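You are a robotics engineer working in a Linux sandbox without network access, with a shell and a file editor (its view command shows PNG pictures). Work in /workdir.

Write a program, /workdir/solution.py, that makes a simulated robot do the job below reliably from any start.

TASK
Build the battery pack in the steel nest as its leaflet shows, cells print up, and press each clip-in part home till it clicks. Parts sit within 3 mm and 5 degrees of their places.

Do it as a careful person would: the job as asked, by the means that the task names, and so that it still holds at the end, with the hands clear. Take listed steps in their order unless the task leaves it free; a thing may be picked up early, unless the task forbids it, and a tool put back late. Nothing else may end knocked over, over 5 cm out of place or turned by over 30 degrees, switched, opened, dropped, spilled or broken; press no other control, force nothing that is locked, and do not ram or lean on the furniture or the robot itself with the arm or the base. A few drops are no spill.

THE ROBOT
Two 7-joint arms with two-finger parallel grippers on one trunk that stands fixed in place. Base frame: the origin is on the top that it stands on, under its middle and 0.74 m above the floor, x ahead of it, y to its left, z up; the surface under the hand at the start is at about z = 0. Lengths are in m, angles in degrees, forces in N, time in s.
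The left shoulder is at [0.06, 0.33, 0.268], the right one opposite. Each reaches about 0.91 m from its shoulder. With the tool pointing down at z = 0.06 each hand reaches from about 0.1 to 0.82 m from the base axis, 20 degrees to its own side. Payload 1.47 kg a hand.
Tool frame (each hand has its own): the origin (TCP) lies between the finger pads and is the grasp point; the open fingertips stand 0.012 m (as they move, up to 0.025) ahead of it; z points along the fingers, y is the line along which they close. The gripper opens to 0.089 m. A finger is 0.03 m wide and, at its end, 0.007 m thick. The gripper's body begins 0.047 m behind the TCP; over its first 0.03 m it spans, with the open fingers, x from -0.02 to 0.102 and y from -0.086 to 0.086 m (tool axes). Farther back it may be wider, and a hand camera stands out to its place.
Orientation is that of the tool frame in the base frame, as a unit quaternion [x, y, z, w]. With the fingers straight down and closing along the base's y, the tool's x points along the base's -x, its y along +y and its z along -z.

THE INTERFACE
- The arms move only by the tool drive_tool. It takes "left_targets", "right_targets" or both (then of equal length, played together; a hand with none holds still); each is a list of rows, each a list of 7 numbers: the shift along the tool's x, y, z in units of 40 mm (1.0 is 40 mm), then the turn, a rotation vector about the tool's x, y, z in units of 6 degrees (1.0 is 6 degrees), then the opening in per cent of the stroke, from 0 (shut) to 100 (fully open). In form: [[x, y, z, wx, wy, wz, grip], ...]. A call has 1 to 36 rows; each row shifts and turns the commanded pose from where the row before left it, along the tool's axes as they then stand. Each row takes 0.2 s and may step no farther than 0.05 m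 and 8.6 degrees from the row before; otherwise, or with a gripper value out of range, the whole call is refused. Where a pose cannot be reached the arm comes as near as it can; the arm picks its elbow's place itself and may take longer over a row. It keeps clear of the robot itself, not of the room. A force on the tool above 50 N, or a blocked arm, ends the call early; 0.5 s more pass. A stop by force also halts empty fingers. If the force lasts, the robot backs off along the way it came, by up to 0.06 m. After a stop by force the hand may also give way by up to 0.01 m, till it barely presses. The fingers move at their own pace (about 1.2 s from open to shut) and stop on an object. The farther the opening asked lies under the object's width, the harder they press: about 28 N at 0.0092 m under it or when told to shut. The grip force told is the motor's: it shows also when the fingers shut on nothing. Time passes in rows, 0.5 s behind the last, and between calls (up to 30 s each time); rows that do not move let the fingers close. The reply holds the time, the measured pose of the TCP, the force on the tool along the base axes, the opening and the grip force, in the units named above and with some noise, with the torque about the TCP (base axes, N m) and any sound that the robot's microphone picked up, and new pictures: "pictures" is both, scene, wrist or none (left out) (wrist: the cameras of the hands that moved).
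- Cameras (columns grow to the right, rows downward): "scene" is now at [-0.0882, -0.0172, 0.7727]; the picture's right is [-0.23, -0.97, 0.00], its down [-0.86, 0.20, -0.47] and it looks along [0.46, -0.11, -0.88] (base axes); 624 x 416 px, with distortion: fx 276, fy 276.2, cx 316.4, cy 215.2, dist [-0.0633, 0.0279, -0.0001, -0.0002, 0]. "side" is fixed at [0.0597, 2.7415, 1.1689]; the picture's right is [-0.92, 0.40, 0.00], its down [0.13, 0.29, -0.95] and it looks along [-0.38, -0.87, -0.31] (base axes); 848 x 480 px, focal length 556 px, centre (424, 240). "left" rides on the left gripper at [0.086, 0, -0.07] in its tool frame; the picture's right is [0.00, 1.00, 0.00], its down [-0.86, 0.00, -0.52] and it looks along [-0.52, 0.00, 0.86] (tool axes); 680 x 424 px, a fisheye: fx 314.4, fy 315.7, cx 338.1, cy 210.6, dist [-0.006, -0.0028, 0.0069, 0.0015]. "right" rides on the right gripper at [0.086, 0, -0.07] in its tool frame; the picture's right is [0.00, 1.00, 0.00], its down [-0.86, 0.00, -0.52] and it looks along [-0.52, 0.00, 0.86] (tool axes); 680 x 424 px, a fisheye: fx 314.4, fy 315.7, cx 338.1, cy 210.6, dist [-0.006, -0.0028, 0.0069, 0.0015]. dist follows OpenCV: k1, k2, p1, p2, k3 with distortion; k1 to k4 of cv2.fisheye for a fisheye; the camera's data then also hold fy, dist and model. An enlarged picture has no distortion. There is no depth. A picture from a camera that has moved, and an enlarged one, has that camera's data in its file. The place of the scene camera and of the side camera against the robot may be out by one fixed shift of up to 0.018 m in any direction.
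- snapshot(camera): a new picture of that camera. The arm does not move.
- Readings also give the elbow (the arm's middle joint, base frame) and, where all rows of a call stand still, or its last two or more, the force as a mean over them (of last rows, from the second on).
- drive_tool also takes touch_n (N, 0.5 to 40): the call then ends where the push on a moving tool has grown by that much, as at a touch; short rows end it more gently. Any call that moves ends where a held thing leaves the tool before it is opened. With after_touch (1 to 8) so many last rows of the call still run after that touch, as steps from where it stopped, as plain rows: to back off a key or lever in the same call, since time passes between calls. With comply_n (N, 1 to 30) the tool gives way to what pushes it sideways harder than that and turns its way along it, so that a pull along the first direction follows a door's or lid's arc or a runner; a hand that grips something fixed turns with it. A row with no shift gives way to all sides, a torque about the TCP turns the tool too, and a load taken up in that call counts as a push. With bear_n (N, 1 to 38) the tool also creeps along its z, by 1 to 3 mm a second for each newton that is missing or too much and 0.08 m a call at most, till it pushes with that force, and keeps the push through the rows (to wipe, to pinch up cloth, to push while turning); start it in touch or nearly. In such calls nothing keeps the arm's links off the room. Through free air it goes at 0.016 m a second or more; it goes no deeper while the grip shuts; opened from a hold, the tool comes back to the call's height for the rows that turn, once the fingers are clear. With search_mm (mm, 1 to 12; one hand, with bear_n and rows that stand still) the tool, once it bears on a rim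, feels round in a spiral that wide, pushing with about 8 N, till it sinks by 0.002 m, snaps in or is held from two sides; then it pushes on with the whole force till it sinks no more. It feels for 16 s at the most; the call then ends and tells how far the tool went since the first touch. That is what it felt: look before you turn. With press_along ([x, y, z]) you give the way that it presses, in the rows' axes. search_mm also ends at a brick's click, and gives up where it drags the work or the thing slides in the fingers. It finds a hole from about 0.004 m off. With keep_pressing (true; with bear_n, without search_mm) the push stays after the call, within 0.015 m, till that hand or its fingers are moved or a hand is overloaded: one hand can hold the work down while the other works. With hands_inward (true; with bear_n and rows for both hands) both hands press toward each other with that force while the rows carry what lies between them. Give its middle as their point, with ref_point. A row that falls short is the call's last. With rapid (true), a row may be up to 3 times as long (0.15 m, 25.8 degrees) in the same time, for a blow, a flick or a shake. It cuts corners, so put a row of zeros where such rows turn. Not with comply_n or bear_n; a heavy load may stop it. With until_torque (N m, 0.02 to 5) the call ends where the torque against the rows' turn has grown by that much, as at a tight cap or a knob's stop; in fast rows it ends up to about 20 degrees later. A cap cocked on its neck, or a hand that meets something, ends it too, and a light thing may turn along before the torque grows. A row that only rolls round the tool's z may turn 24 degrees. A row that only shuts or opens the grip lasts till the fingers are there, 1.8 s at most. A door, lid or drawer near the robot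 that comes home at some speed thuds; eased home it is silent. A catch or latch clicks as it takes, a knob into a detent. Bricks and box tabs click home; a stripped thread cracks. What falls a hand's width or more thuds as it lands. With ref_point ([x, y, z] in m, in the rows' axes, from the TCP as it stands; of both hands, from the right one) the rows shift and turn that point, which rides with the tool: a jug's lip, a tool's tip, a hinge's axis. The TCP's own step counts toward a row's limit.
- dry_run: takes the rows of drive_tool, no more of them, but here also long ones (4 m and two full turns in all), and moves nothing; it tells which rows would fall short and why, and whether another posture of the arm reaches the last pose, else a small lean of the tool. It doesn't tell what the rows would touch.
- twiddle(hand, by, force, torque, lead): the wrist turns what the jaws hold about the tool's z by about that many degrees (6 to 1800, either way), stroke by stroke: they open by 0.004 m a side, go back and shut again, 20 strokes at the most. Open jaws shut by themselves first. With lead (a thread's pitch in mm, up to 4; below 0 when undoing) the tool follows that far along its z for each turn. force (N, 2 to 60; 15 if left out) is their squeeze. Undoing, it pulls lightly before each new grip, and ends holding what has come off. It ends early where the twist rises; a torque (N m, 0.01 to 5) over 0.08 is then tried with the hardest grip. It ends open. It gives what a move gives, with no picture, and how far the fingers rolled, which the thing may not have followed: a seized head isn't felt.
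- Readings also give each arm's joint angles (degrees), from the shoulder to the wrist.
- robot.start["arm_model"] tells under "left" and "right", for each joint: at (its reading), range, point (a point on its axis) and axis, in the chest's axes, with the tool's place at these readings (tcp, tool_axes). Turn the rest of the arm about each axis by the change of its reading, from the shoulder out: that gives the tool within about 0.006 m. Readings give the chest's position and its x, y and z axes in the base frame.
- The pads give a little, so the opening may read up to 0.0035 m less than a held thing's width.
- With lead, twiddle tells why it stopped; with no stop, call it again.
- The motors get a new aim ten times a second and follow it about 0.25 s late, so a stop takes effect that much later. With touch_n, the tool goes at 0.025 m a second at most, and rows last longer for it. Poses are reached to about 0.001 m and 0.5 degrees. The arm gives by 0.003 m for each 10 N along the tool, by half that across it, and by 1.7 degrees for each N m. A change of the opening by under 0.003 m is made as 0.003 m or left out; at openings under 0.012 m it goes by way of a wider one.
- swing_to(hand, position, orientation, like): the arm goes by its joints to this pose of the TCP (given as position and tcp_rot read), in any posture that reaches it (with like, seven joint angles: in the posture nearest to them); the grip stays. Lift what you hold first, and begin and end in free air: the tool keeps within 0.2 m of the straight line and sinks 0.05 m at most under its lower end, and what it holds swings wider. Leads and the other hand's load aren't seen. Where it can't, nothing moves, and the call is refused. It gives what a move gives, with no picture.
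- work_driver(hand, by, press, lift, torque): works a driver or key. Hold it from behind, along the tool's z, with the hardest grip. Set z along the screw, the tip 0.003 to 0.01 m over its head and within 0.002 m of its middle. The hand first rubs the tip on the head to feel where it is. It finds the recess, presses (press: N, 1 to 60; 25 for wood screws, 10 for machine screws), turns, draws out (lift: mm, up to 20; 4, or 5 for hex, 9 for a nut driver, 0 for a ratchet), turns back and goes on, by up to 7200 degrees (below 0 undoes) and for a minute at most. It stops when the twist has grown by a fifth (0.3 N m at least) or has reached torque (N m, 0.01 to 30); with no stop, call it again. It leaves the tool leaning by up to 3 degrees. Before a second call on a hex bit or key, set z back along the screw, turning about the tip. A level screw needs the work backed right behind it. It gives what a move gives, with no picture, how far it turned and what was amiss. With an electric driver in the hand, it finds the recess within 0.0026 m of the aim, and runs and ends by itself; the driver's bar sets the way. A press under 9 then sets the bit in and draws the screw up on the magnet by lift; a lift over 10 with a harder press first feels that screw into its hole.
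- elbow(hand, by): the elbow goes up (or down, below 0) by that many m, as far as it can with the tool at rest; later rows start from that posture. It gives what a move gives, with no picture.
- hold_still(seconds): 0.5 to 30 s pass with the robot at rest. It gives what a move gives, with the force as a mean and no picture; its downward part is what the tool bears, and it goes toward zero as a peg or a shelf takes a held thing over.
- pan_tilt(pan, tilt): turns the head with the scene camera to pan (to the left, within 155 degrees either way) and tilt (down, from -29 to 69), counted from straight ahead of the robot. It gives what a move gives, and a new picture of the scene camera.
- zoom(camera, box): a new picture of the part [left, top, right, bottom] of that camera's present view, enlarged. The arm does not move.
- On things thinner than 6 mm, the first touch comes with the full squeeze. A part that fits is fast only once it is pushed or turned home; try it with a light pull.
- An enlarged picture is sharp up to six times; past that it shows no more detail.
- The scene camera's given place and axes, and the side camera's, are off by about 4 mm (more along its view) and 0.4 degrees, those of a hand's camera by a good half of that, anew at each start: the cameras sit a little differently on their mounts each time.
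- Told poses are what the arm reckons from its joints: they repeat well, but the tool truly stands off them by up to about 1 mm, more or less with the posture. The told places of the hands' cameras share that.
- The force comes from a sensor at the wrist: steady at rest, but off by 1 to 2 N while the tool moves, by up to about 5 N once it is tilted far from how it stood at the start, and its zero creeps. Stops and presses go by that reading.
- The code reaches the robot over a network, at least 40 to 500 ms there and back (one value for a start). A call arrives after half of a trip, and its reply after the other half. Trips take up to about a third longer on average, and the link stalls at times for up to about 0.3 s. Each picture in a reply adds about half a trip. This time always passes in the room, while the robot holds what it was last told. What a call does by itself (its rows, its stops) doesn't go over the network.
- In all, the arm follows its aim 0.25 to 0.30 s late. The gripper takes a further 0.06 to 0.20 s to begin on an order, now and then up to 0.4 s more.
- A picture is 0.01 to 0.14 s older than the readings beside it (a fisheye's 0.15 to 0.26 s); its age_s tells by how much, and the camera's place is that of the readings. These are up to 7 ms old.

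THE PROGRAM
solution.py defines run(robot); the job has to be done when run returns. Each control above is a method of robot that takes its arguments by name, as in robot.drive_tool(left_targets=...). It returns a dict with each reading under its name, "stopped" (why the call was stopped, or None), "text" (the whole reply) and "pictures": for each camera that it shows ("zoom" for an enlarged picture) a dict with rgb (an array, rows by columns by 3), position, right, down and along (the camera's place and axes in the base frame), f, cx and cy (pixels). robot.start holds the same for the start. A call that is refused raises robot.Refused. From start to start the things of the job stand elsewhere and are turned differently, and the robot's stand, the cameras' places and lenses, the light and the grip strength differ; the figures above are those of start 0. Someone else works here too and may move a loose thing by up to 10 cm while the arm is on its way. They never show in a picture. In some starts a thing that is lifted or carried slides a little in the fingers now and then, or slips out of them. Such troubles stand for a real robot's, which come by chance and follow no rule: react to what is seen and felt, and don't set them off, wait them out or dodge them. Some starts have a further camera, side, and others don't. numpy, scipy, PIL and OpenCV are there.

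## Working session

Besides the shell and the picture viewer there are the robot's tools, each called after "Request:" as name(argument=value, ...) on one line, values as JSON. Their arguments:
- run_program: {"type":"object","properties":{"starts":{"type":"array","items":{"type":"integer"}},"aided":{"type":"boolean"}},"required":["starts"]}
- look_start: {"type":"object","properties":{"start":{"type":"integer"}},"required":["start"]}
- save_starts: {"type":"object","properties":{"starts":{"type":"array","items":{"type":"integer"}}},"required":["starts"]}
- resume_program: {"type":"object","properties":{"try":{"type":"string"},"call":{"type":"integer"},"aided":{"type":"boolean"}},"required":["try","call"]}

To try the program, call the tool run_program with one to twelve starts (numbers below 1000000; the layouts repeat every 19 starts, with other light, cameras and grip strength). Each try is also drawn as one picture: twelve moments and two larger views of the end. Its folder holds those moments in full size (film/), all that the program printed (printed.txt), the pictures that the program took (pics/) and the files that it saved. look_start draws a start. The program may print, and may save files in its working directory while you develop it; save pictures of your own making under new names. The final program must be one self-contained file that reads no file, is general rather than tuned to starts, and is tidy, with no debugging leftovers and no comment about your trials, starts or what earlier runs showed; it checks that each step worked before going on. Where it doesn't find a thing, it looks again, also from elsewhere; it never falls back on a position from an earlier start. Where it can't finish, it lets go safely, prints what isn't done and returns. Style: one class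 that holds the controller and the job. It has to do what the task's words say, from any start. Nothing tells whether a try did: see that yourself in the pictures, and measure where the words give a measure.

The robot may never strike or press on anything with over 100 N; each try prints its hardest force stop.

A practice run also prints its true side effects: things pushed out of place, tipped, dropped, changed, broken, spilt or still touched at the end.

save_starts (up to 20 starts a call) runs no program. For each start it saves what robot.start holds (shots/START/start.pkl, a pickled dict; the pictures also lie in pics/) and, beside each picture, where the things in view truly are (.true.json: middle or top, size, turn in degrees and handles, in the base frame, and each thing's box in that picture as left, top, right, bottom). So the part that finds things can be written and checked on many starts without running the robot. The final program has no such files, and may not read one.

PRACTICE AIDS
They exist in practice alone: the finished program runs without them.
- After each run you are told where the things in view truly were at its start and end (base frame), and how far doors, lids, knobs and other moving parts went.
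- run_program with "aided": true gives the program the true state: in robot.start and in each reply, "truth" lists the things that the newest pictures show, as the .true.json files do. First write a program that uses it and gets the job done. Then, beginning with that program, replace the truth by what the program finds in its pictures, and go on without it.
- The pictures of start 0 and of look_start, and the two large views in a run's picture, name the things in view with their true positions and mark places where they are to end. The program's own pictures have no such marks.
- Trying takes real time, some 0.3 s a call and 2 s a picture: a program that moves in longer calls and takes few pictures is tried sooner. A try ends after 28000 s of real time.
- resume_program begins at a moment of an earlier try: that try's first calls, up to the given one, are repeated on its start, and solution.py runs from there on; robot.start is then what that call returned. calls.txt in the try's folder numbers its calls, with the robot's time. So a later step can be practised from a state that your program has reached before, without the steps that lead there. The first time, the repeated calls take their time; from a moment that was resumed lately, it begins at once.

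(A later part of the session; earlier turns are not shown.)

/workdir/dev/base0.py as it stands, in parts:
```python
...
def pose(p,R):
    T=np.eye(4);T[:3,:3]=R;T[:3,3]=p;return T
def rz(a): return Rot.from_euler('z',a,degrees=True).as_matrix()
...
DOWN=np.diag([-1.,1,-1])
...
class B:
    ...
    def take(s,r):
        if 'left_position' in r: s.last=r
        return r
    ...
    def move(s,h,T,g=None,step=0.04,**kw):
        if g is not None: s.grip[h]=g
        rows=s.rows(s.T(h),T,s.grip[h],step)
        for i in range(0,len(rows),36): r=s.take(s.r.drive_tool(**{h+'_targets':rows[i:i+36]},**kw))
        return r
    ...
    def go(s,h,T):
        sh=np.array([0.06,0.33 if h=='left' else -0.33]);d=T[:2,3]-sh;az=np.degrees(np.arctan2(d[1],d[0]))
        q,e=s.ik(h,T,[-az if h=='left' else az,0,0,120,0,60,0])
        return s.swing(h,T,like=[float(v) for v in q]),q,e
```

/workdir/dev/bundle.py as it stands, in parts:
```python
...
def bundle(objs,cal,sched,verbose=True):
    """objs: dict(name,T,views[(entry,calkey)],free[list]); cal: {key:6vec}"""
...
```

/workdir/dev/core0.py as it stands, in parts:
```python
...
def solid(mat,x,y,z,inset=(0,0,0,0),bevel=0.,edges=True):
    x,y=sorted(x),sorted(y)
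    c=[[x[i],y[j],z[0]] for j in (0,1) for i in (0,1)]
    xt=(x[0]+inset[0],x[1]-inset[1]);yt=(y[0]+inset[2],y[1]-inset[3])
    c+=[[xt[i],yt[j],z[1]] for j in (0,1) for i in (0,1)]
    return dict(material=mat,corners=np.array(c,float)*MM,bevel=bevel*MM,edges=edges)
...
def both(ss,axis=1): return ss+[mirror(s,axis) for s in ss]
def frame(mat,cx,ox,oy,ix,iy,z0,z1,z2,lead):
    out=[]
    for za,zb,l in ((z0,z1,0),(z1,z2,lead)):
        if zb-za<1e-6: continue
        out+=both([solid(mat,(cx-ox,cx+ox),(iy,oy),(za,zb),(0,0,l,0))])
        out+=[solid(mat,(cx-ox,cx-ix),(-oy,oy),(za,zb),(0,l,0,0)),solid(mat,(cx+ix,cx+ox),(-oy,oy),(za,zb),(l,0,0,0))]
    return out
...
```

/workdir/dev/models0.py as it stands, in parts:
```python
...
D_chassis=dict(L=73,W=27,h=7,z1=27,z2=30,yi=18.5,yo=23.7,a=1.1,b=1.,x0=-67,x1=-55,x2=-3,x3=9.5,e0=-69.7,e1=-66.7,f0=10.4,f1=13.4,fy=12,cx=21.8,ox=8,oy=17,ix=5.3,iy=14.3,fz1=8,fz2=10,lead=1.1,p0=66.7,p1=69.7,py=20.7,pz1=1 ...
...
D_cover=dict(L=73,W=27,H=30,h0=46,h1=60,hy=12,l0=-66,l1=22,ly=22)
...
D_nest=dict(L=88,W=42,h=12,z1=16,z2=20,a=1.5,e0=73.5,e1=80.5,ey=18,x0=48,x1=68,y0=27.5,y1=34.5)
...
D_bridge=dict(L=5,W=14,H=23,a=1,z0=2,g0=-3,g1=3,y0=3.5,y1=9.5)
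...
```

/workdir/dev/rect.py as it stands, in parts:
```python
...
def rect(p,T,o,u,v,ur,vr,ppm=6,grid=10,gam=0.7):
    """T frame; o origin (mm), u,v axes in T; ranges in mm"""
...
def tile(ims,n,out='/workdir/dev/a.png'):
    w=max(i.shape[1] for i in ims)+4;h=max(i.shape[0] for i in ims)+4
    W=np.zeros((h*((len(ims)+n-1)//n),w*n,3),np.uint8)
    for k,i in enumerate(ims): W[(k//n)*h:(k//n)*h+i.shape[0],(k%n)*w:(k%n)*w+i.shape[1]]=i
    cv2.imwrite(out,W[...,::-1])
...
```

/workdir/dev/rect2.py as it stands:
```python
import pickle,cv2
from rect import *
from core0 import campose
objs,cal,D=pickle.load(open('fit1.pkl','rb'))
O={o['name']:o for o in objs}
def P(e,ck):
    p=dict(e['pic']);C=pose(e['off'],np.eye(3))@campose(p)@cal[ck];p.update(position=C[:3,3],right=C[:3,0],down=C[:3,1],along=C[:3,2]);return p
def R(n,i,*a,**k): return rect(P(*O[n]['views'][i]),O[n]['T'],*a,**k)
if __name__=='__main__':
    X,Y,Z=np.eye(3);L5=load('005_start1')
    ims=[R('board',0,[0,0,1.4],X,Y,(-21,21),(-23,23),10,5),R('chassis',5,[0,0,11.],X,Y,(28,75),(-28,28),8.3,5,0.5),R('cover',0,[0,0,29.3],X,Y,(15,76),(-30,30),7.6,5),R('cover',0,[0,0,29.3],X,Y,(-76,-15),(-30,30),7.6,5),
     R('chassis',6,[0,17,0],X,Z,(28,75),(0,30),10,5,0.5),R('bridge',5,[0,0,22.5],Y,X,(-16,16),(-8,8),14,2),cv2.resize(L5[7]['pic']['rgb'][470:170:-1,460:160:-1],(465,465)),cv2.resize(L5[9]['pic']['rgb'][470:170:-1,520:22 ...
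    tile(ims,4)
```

View /workdir/dev/a.png

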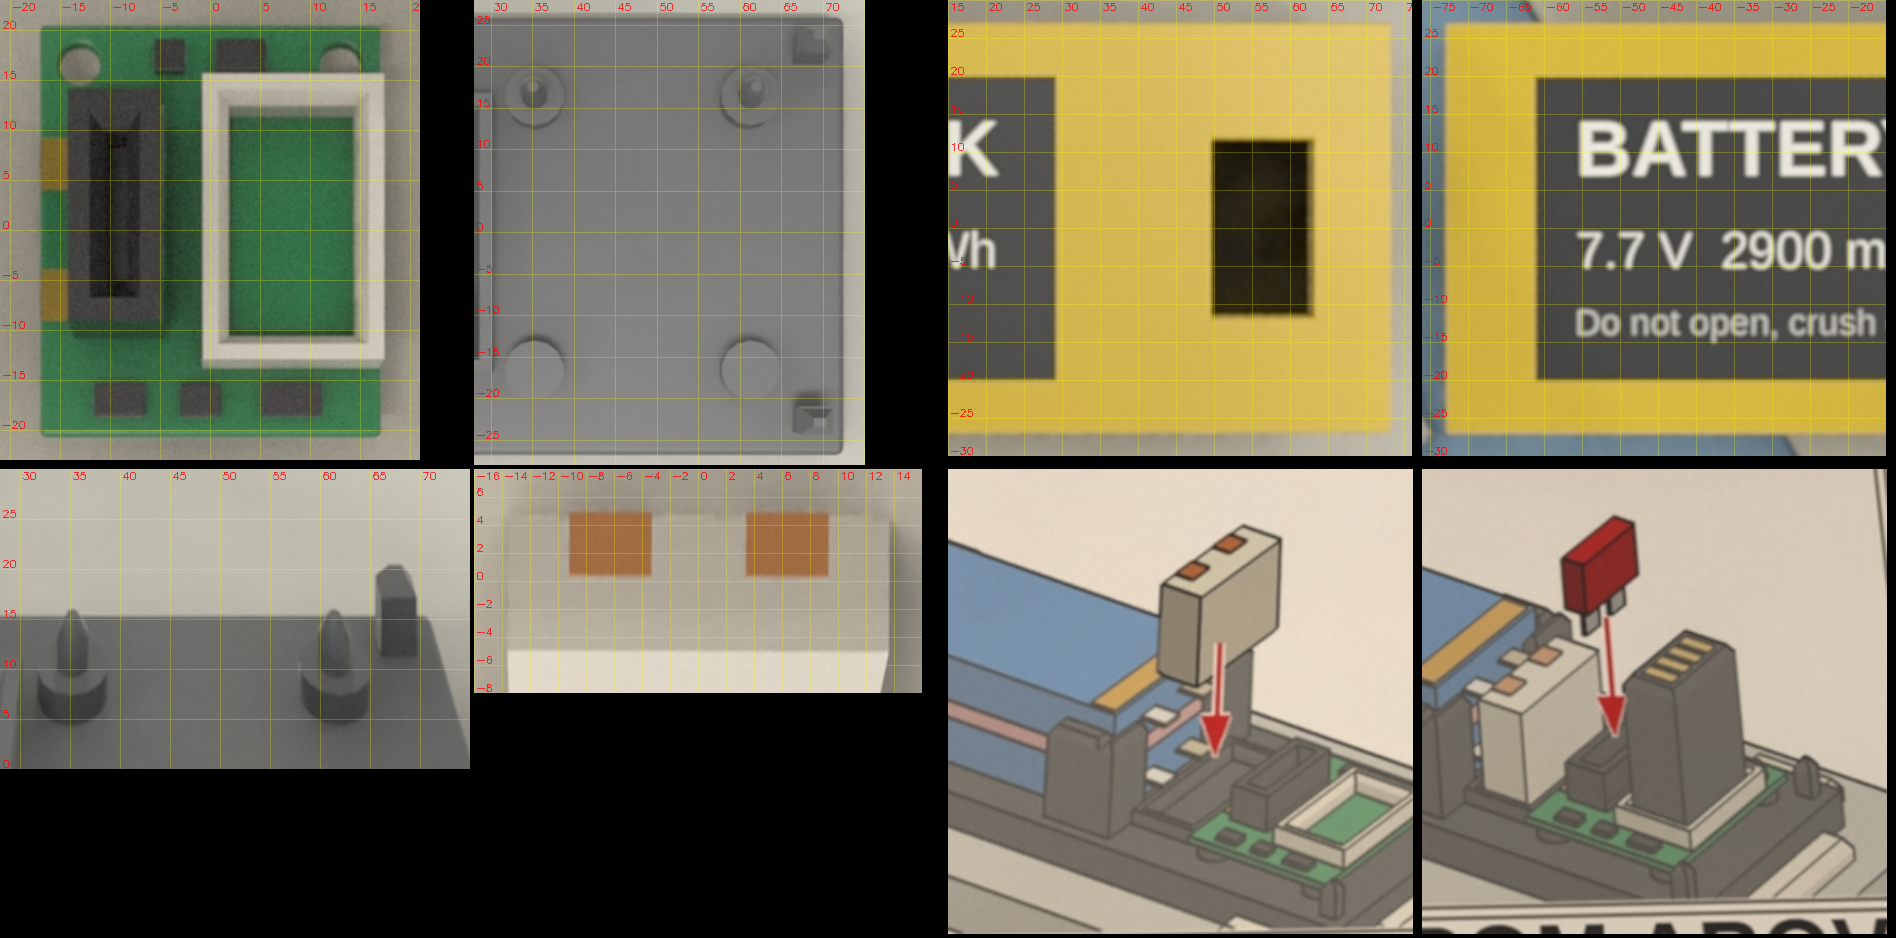

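```bash
cd /workdir/dev; cat >> models0.py <<'E'
D_chassis.update(h=8,z1=28,fz1=9,fz2=11.3,cx=22.4,e0=-69.5,x1=-54,x2=-2,x3=10.5,f0=10.5,f1=14,yo=24,p0=67,p1=70.5,py=21,pz1=14)
D_cover.update(H=29.5,h0=49.4,h1=62.6,hy=11.6,l0=-61,l1=29,ly=20)
D_nest.update(h=14,z1=16.5,z2=20)
D_bridge.update(g0=0.4,g1=5)
def bholder(d): return frame('grey',0,d['ox'],d['oy'],d['ix'],d['iy'],0,d['z'],d['z'],0)
D_bholder=dict(ox=9.5,oy=14.5,ix=6.5,iy=11.5,z=6)
def fholder(d): return frame('grey',0,d['ox'],d['oy'],d['ix'],d['iy'],0,d['z'],d['z'],0)
D_fholder=dict(ox=5,oy=12,ix=1,iy=7.5,z=7)
def bars(d): return both([solid('grey',(d['x0'],d['x1']),(-d['y'],d['y']),(0,d['z']))],0)
D_bars=dict(x0=22.5,x1=27.5,y=15,z=8)
E
cat > fit2.py <<'E'
exec(open('fit1.py').read().split('rows=bundle')[0])
rows=bundle(objs,cal,[(.8,4,0),(.6,3,0),(.4,3,0),(.3,3,0),(.25,2,1),(.25,2,1),(.2,2,1),(.15,2,1),(.12,1.5,1),(.12,1.5,1),(.1,1.5,1),(.1,1.5,1)])
import pickle;pickle.dump((objs,cal,{k:v for k,v in vars(M).items() if k[:2]=='D_'}),open('fit1.pkl','wb'))
E
python3 fit2.py; cat > r3.py <<'E'
from rect2 import *
X,Y,Z=np.eye(3);T=pose([0.2692,-0.0805,0.0067],rz(-90.2))
def Q(n,i,*a,**k): return rect(P(*O[n]['views'][i]),T,*a,**k)
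ims=[Q('block',4,[0,0,6],X,Y,(232,268),(78,116),10,5),Q('block',1,[0,0,6],X,Y,(232,268),(78,116),10,5),Q('block',2,[0,0,6],X,Y,(232,268),(10,48),10,5),Q('block',3,[0,0,6],X,Y,(232,268),(10,48),10,5),
Q('block',1,[0,0,6],X,Y,(232,268),(10,48),10,5),Q('cell',1,[0,0,8],X,Y,(125,195),(70,120),5.5,5),Q('board',2,[0,0,0],X,Y,(140,190),(150,205),7,5),Q('board',1,[0,0,0],X,Y,(135,190),(150,205),7,5)]
tile(ims,4)
E
python3 r3.py
```

```text
view offsets rms [0.18728797 0.12948429 0.09742491]
L0 [-0.96 -0.71 -0.52] [ 0.053 -0.117  0.096]
R0 [ 1.23 -0.6  -5.19] [ 0.067 -0.122  0.124]
R1 [-1.64 -1.    4.99] [-0.121  0.203 -0.131]
chassis [260.6 114.9   7.3] [-9.021e+01 -2.000e-02  7.000e-02] {'L': 73.13, 'W': 26.94, 'h': 7.73, 'z1': 27.87, 'z2': 29.9, 'yi': 18.64, 'yo': 24.06, 'a': 1.17, 'b': 1.18, 'x0': -66.9, 'x1': -54.14, 'x2': -1.95, 'x3': 10.73, 'e0': -69.07, 'e1': -66.7, 'f0': 10.65, 'f1': 14.12, 'fy': 12.05, 'cx': 22.35, 'ox': 7.79, 'oy': 16.79, 'ix': 5.31, 'iy': 14.35, 'fz1': 9.78, 'fz2': 11.3, 'lead': 0.94, 'p0': 66.81, 'p1': 70.53, 'py': 21.06, 'pz1': 13.86, 'pz2': 15.77}
cover [437.4  91.7   7.4] [ 1.4918e+02  1.2000e-01 -0.0000e+00] {'L': 73.09, 'W': 26.94, 'H': 29.28, 'h0': 49.53, 'h1': 62.86, 'hy': 11.58, 'l0': -61.03, 'l1': 28.79, 'ly': 19.73}
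nest [269.7 -80.5   9.9] [-9.022e+01 -2.000e-02 -2.000e-02] {'L': 88.04, 'W': 41.76, 'h': 12.04, 'z1': 14.54, 'z2': 17.3, 'a': 1.44, 'e0': 73.73, 'e1': 81.2, 'ey': 18.0, 'x0': 48.21, 'x1': 68.18, 'y0': 27.55, 'y1': 35.1}
cell [ 298.3 -238.6    6.7] [-90.24  -0.17  -0.  ] {'L': 38.11, 'W': 17.82, 'H': 10.37, 's0': 31.14, 's1': 37.16, 'sy': 17.06, 't1': 44.4, 'ty0': 3.95, 'ty1': 9.21, 'tz': 4.78}
pad [ 378.2 -159.6    6.5] [-1.655e+02 -3.000e-02  6.000e-02] {'L': 37.96, 'W': 17.99, 'H': 4.57}
cap [ 446.1 -315.4    7. ] [16.31 -0.11  0.11] {'L': 9.06, 'W': 14.06, 'H': 10.83}
board [ 446.3 -240.4   15.2] [-9.019e+01 -5.000e-02 -4.000e-02] {'L': 16.94, 'W': 20.41, 'h': 1.33, 'cx': 8.02, 'ox': 8.82, 'oy': 13.82, 'ix': 6.23, 'iy': 11.24, 'z1': 4.49, 'z2': 5.99, 'lead': 1.03, 'fx': -9.01, 'fox': 4.44, 'foy': 10.85, 'fix': 1.08, 'fiy': 7.47, 'fz1': 8.01, 'fz2': 9.98, 'flead': 1.25}
fuse [ 411.5 -346.     9.6] [-67.68  89.57  28.07] {'L': 2.42, 'W': 9.46, 'H': 18.51, 'z': 6.59, 'y0': 2.0, 'y1': 7.21}
block [ 317.1 -342.8   13.1] [75.8  89.9   7.71] {'L': 6.02, 'W': 11.03, 'H': 33.53, 'a': 0.91, 'b': 1.26, 'z0': 1.27, 'z1': 31.61, 'g0': -3.54, 'g1': 3.67, 'gw': 1.69, 'gp': 4.41}
bridge [ 255.4 -279.2   11.8] [170.63  89.93   4.44] {'L': 4.88, 'W': 13.68, 'H': 22.5, 'a': 0.8, 'z0': 1.27, 'g0': 0.37, 'g1': 4.84, 'y0': 3.38, 'y1': 9.26}
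```

View /workdir/dev/a.png

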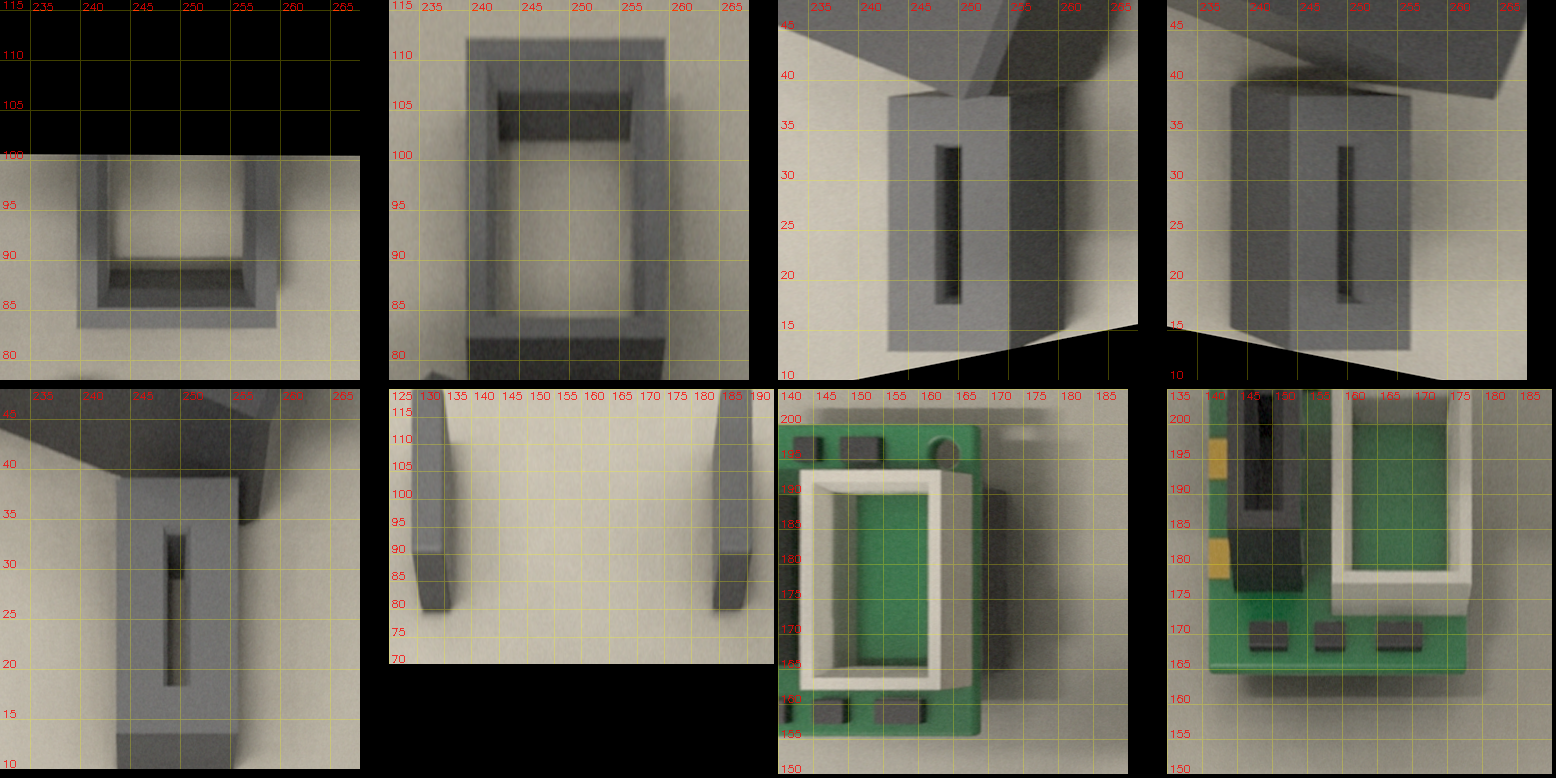

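```bash
cd /workdir; cat dev/base0.py > solution.py; cat >> solution.py <<'E'
def run(robot):
    b=B(robot);h='right'
    b.go('left',pose([0.3,0.35,0.3],DOWN))
    T=pose([0.4,-0.04,0.08],rz(90)@DOWN)
    U=T.copy();U[2,3]=0.2;b.go(h,U)
    def err(T):
        A=b.T(h);return np.round((A[:3,3]-T[:3,3])*1000,1),np.round(Rot.from_matrix(A[:3,:3]@T[:3,:3].T).as_rotvec(degrees=True),2)
    b.move(h,T,25);print('first',err(T))
    for i in range(2):
        b.take(robot.drive_tool(right_targets=[[0,0,0,0,0,0,25]]));print('zero',err(T))
    for i in range(3):
        b.move(h,T);print('corr',err(T))
    for d in ([0.02,0,0],[0,0.02,0],[0,0,-0.02],[-0.0005,0,0],[0,0.0005,0],[0,-0.0003,0],[0,0,-0.005]):
        T[:3,3]+=d;b.move(h,T);e=err(T);b.move(h,T);e2=err(T);b.move(h,T);print(d,e,e2,err(T),b.last['clock'])
    T[2,3]=0.045;b.move(h,T,0)
    T[2,3]=0.02;r=b.move(h,T,step=0.002,touch_n=2);print(r['text'][:420],r['stopped'])
    for n in (10,38):
        r=b.take(robot.drive_tool(right_targets=[[0,0,0,0,0,0,0]]*10,bear_n=n));print('bear',n,r['text'][:10],r['right_position'],r['right_wrist_force'],r['stopped'],r['clock']); print([l for l in r['text'].split('\n') if ':' not in l[:22]])
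    r=b.take(robot.hold_still(seconds=1));print('still',r['right_position'],r['right_wrist_force'])
    for i in range(4):
        r=b.take(robot.drive_tool(right_targets=[[0,0,0.05,0,0,0,0]]*2));print('plain',r['right_position'],r['right_wrist_force'],r['stopped'])
    r=b.take(robot.drive_tool(right_targets=[[0,0,-0.5,0,0,0,0]]*4));print('up',r['right_position'],r['right_wrist_force'],r['stopped'])
    for rows in ([[0,0,-1,0,0,0,0]],[[0,0,-1,0,0,0,0],[0,0,0,0,0,-40,0]],[[0,0,-1,0,0,0,0],[0,0,0,0,0,40,0]],[[5,8,0,0,0,0,0]],[[5,-8,0,0,0,0,0],[0,0,1,0,0,0,0]],[[-7,-6,0,0,0,0,0]]):
        r=robot.dry_run(right_targets=rows);print({k:v for k,v in r.items() if k not in('truth',)})
E
```

```text
(no output)
```

Request:
run_program(starts=[0])

```text
start 0: the program ran to its end; ended at 58 s after 45 calls; force stops 1, the hardest at 53 N; side effects: none; picture: runs/006_start0/film.png
truly, at the start (base frame, m): pack chassis middle [0.26, 0.115, 0.023], turned -90.0 degrees; pack cell middle [0.242, -0.384, 0.009], turned -169.0 degrees; spacer pad middle [0.379, -0.159, 0.01], turned -165.0 degrees; pack cell middle [0.299, -0.241, 0.013], turned -90.0 degrees; protection board middle [0.447, -0.24, 0.021], turned -90.0 degrees; tab bridge middle [0.127, -0.209, 0.005], turned 111.0 degrees; terminal block middle [0.324, -0.327, 0.014], turned 154.0 degrees; fuse middle [0.411, -0.355, 0.011], turned -96.0 degrees; pack cover middle [0.437, 0.092, 0.023], turned 149.0 degrees; terminal cap middle [0.447, -0.315, 0.014], turned 17.0 degrees; pack kit board middle [0.335, -0.08, 0.008], turned -90.0 degrees; assembly nest middle [0.27, -0.08, 0.018], turned -90.0 degrees; new anvil middle [0.365, 0.25, 0.019], turned -90.0 degrees; anvil holder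 middle [0.365, 0.25, 0.005], turned -90.0 degrees; pack leaflet middle [0.643, -0.128, 0.133], turned -86.0 degrees; work t-shirt middle [0.134, -0.544, 0.046], its own corners (two of the hem, then the upper outer ends) [[0.092, -0.641, 0.002], [0.11, -0.61, 0.002], [0.174, -0.641, 0.031], [0.16, -0.639, 0.004]], the middle of its top edge [0.156, -0.485, 0.079], 12% lying open
truly, at the end (base frame, m): pack chassis middle [0.26, 0.115, 0.023], turned -90.0 degrees; pack cell middle [0.242, -0.384, 0.009], turned -169.0 degrees; spacer pad middle [0.379, -0.159, 0.01], turned -165.0 degrees; pack cell middle [0.299, -0.241, 0.013], turned -90.0 degrees; protection board middle [0.447, -0.24, 0.021], turned -90.0 degrees; tab bridge middle [0.127, -0.209, 0.005], turned 111.0 degrees; terminal block middle [0.324, -0.327, 0.014], turned 153.0 degrees; fuse middle [0.411, -0.355, 0.011], turned -96.0 degrees; pack cover middle [0.437, 0.092, 0.023], turned 149.0 degrees; terminal cap middle [0.447, -0.315, 0.014], turned 17.0 degrees; pack kit board middle [0.335, -0.08, 0.008], turned -90.0 degrees; assembly nest middle [0.27, -0.08, 0.018], turned -90.0 degrees; stop bar middle [0.293, 0.4, 0.096], turned -90.0 degrees; upper die shoe middle [0.287, 0.4, 0.073], turned -90.0 degrees; pack leaflet middle [0.643, -0.128, 0.133], turned -86.0 degrees; knurled nut middle [0.242, 0.4, 0.055], turned -90.0 degrees
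ght_wrist_force: [0.0, -0.2, stopped in row 9 (right hand): the force on the tool changed by as much as was asked; the commanded pose now lies on the row's line, as far along as the tool got
bear 10 clock: 45. [0.42, -0.0198, 0.0321] [-3.5, -3.1, 9.4] None 45.1
["right joints allow a turn about the tool's z of: [80.0, -350.0]"]
bear 38 clock: 47. [0.4201, -0.0198, 0.032] [-15.0, -13.2, 38.3] None 47.9
["right joints allow a turn about the tool's z of: [90.0, -350.0]"]
still [0.4201, -0.0198, 0.032] [-15.0, -13.2, 38.2]
plain [0.4201, -0.0196, 0.0322] [-1.1, -1.4, 2.8] stopped in row 2 (right hand): the force on the tool passed its limit at 53 N (the readings are from after the stop); the commanded pose is now the measured one
plain [0.4201, -0.0196, 0.0321] [-3.4, -3.4, 9.5] None
plain [0.4201, -0.0196, 0.032] [-6.9, -6.5, 18.3] None
plain [0.4201, -0.0196, 0.032] [-10.5, -9.5, 27.3] None
up [0.4203, -0.0197, 0.1] [0.2, -0.5, 0.0] None
{'stopped': None, 'text': 'every row is in reach', 'every row is in reach': '', 'pictures': {}}
{'stopped': None, 'text': 'every row is in reach', 'every row is in reach': '', 'pictures': {}}
{'stopped': None, 'text': "right hand would fall short: row 2 (row 2: the arm would meet the robot's body; short by 0.0 m and 151.0 degrees; another posture of the arm reaches the last pose)", 'right hand would fall short': "row 2 (row 2: the arm would meet the robot's body; short by 0.0 m and 151.0 degrees; another posture of the arm reaches the last pose)", 'pictures': {}}
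{'stopped': None, 'text': "right hand would fall short: row 1 (row 1: the arm would meet the robot's body; short by 0.068 m and 0.0 degrees; no clear posture reaches the last pose from here; it does with the tool turned by [-30.0, 0.0, 0.0] degrees about the base axes)", 'right hand would fall short': "row 1 (row 1: the arm would meet the robot's body; short by 0.068 m and 0.0 degrees; no clear posture reaches the last pose from here; it does with the tool turned by [-30.0, 0.0, 0.0] degrees about the base axes)", 'pictures': {}}
{'stopped': None, 'text': 'every row is in reach', 'every row is in reach': '', 'pictures': {}}
{'stopped': None, 'text': 'right hand would fall short: row 1 (row 1: the arm is stretched; short by 0.124 m and 0.0 degrees; no clear posture reaches the last pose from here)', 'right hand would fall short': 'row 1 (row 1: the arm is stretched; short by 0.124 m and 0.0 degrees; no clear posture reaches the last pose from here)', 'pictures': {}}
```

```bash
cd /workdir; cat runs/006*/printed.txt
```

```text
first (array([-0.2, -0.9,  0.1]), array([-0.32,  0.  ,  0.  ]))
zero (array([-0.1, -0.8,  0.2]), array([-0.32,  0.  ,  0.  ]))
zero (array([-0.1, -0.8,  0.2]), array([-0.32,  0.  ,  0.  ]))
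corr (array([0.4, 0.3, 0.2]), array([ 0.24, -0.08,  0.  ]))
corr (array([0.3, 0.2, 0.1]), array([ 0.24, -0.08,  0.  ]))
corr (array([-0.9, -0.6,  0.1]), array([-0.32,  0.  ,  0.  ]))
[0.02, 0, 0] (array([ 0.2,  0.3, -0.5]), array([0.24, 0.41, 0.  ])) (array([-0.2,  0.3, -0.2]), array([-0.  , -0.16,  0.16])) (array([-0.2,  0.3, -0.2]), array([-0.  , -0.16,  0.16])) 20.2
[0, 0.02, 0] (array([ 0.6, -0.2,  0.5]), array([ 0.  ,  0.32, -0.4 ])) (array([0.1, 0.3, 0.4]), array([-0.  , -0.16,  0.16])) (array([-0.2, -1. , -0.9]), array([-0.  , -0.16,  0.16])) 23.2
[0, 0, -0.02] (array([0.2, 1.1, 1.2]), array([-0.32,  0.32, -0.32])) (array([-0.8, -0.4, -0.3]), array([-0.  , -0.16,  0.16])) (array([ 0.4, -0.7, -0.1]), array([-0.  , -0.16,  0.16])) 26.3
[-0.0005, 0, 0] (array([ 0.1,  0.3, -0.3]), array([ 0.08,  0.24, -0.32])) (array([-0.2,  0.4, -0.4]), array([-0.  , -0.16,  0.08])) (array([-0. , -0.6, -0.3]), array([0.08, 0.24, 0.16])) 29.4
[0, 0.0005, 0] (array([-0. ,  0.1,  1.1]), array([ 0.08, -0.24, -0.49])) (array([-0. ,  0.4, -0.2]), array([ 0.08, -0.24,  0.16])) (array([0.3, 0.6, 0. ]), array([-0.32,  0.32,  0.16])) 32.4
[0, -0.0003, 0] (array([-0.4, -0.7, -0.3]), array([0.08, 0.24, 0.16])) (array([ 0.1,  0. , -0.1]), array([ 0.16, -0.32,  0.08])) (array([ 0.4, -0.2,  0.5]), array([ 0.08, -0.24, -0.4 ])) 35.3
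[0, 0, -0.005] (array([-0. ,  0.4,  0.4]), array([-0.32,  0.32,  0.16])) (array([-0.4, -0.5, -0.9]), array([0.16, 0.16, 0.08])) (array([-0.1,  0.8,  0.1]), array([ 0.16, -0.32,  0.08])) 38.4
clock: 42.3
left_position: [0.3, 0.3502, 0.2997]
left_tcp_rot: [0.003, 1.0, 0.001, 0.0]
left_wrist_force: [-0.1, 0.1, -0.2]
left_torque: [-0.02, -0.02, 0.01]
left_opening: 0.0888
left_grasp_force: 0.1
left_joint angles: [-8.4, -48.2, 2.4, 143.7, 1.7, 84.5, 172.8]
left_elbow: [-0.1209, 0.3011, 0.502]
right_position: [0.4197, -0.0198, 0.0322]
right_tcp_rot: [-0.706, 0.708, -0.001, -0.003]
right_wrist_force: [0.0, -0.2, stopped in row 9 (right hand): the force on the tool changed by as much as was asked; the commanded pose now lies on the row's line, as far along as the tool got
bear 10 clock: 45. [0.42, -0.0198, 0.0321] [-3.5, -3.1, 9.4] None 45.1
["right joints allow a turn about the tool's z of: [80.0, -350.0]"]
bear 38 clock: 47. [0.4201, -0.0198, 0.032] [-15.0, -13.2, 38.3] None 47.9
["right joints allow a turn about the tool's z of: [90.0, -350.0]"]
still [0.4201, -0.0198, 0.032] [-15.0, -13.2, 38.2]
plain [0.4201, -0.0196, 0.0322] [-1.1, -1.4, 2.8] stopped in row 2 (right hand): the force on the tool passed its limit at 53 N (the readings are from after the stop); the commanded pose is now the measured one
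plain [0.4201, -0.0196, 0.0321] [-3.4, -3.4, 9.5] None
plain [0.4201, -0.0196, 0.032] [-6.9, -6.5, 18.3] None
plain [0.4201, -0.0196, 0.032] [-10.5, -9.5, 27.3] None
up [0.4203, -0.0197, 0.1] [0.2, -0.5, 0.0] None
{'stopped': None, 'text': 'every row is in reach', 'every row is in reach': '', 'pictures': {}}
{'stopped': None, 'text': 'every row is in reach', 'every row is in reach': '', 'pictures': {}}
{'stopped': None, 'text': "right hand would fall short: row 2 (row 2: the arm would meet the robot's body; short by 0.0 m and 151.0 degrees; another posture of the arm reaches the last pose)", 'right hand would fall short': "row 2 (row 2: the arm would meet the robot's body; short by 0.0 m and 151.0 degrees; another posture of the arm reaches the last pose)", 'pictures': {}}
{'stopped': None, 'text': "right hand would fall short: row 1 (row 1: the arm would meet the robot's body; short by 0.068 m and 0.0 degrees; no clear posture reaches the last pose from here; it does with the tool turned by [-30.0, 0.0, 0.0] degrees about the base axes)", 'right hand would fall short': "row 1 (row 1: the arm would meet the robot's body; short by 0.068 m and 0.0 degrees; no clear posture reaches the last pose from here; it does with the tool turned by [-30.0, 0.0, 0.0] degrees about the base axes)", 'pictures': {}}
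{'stopped': None, 'text': 'every row is in reach', 'every row is in reach': '', 'pictures': {}}
{'stopped': None, 'text': 'right hand would fall short: row 1 (row 1: the arm is stretched; short by 0.124 m and 0.0 degrees; no clear posture reaches the last pose from here)', 'right hand would fall short': 'row 1 (row 1: the arm is stretched; short by 0.124 m and 0.0 degrees; no clear posture reaches the last pose from here)', 'pictures': {}}
```

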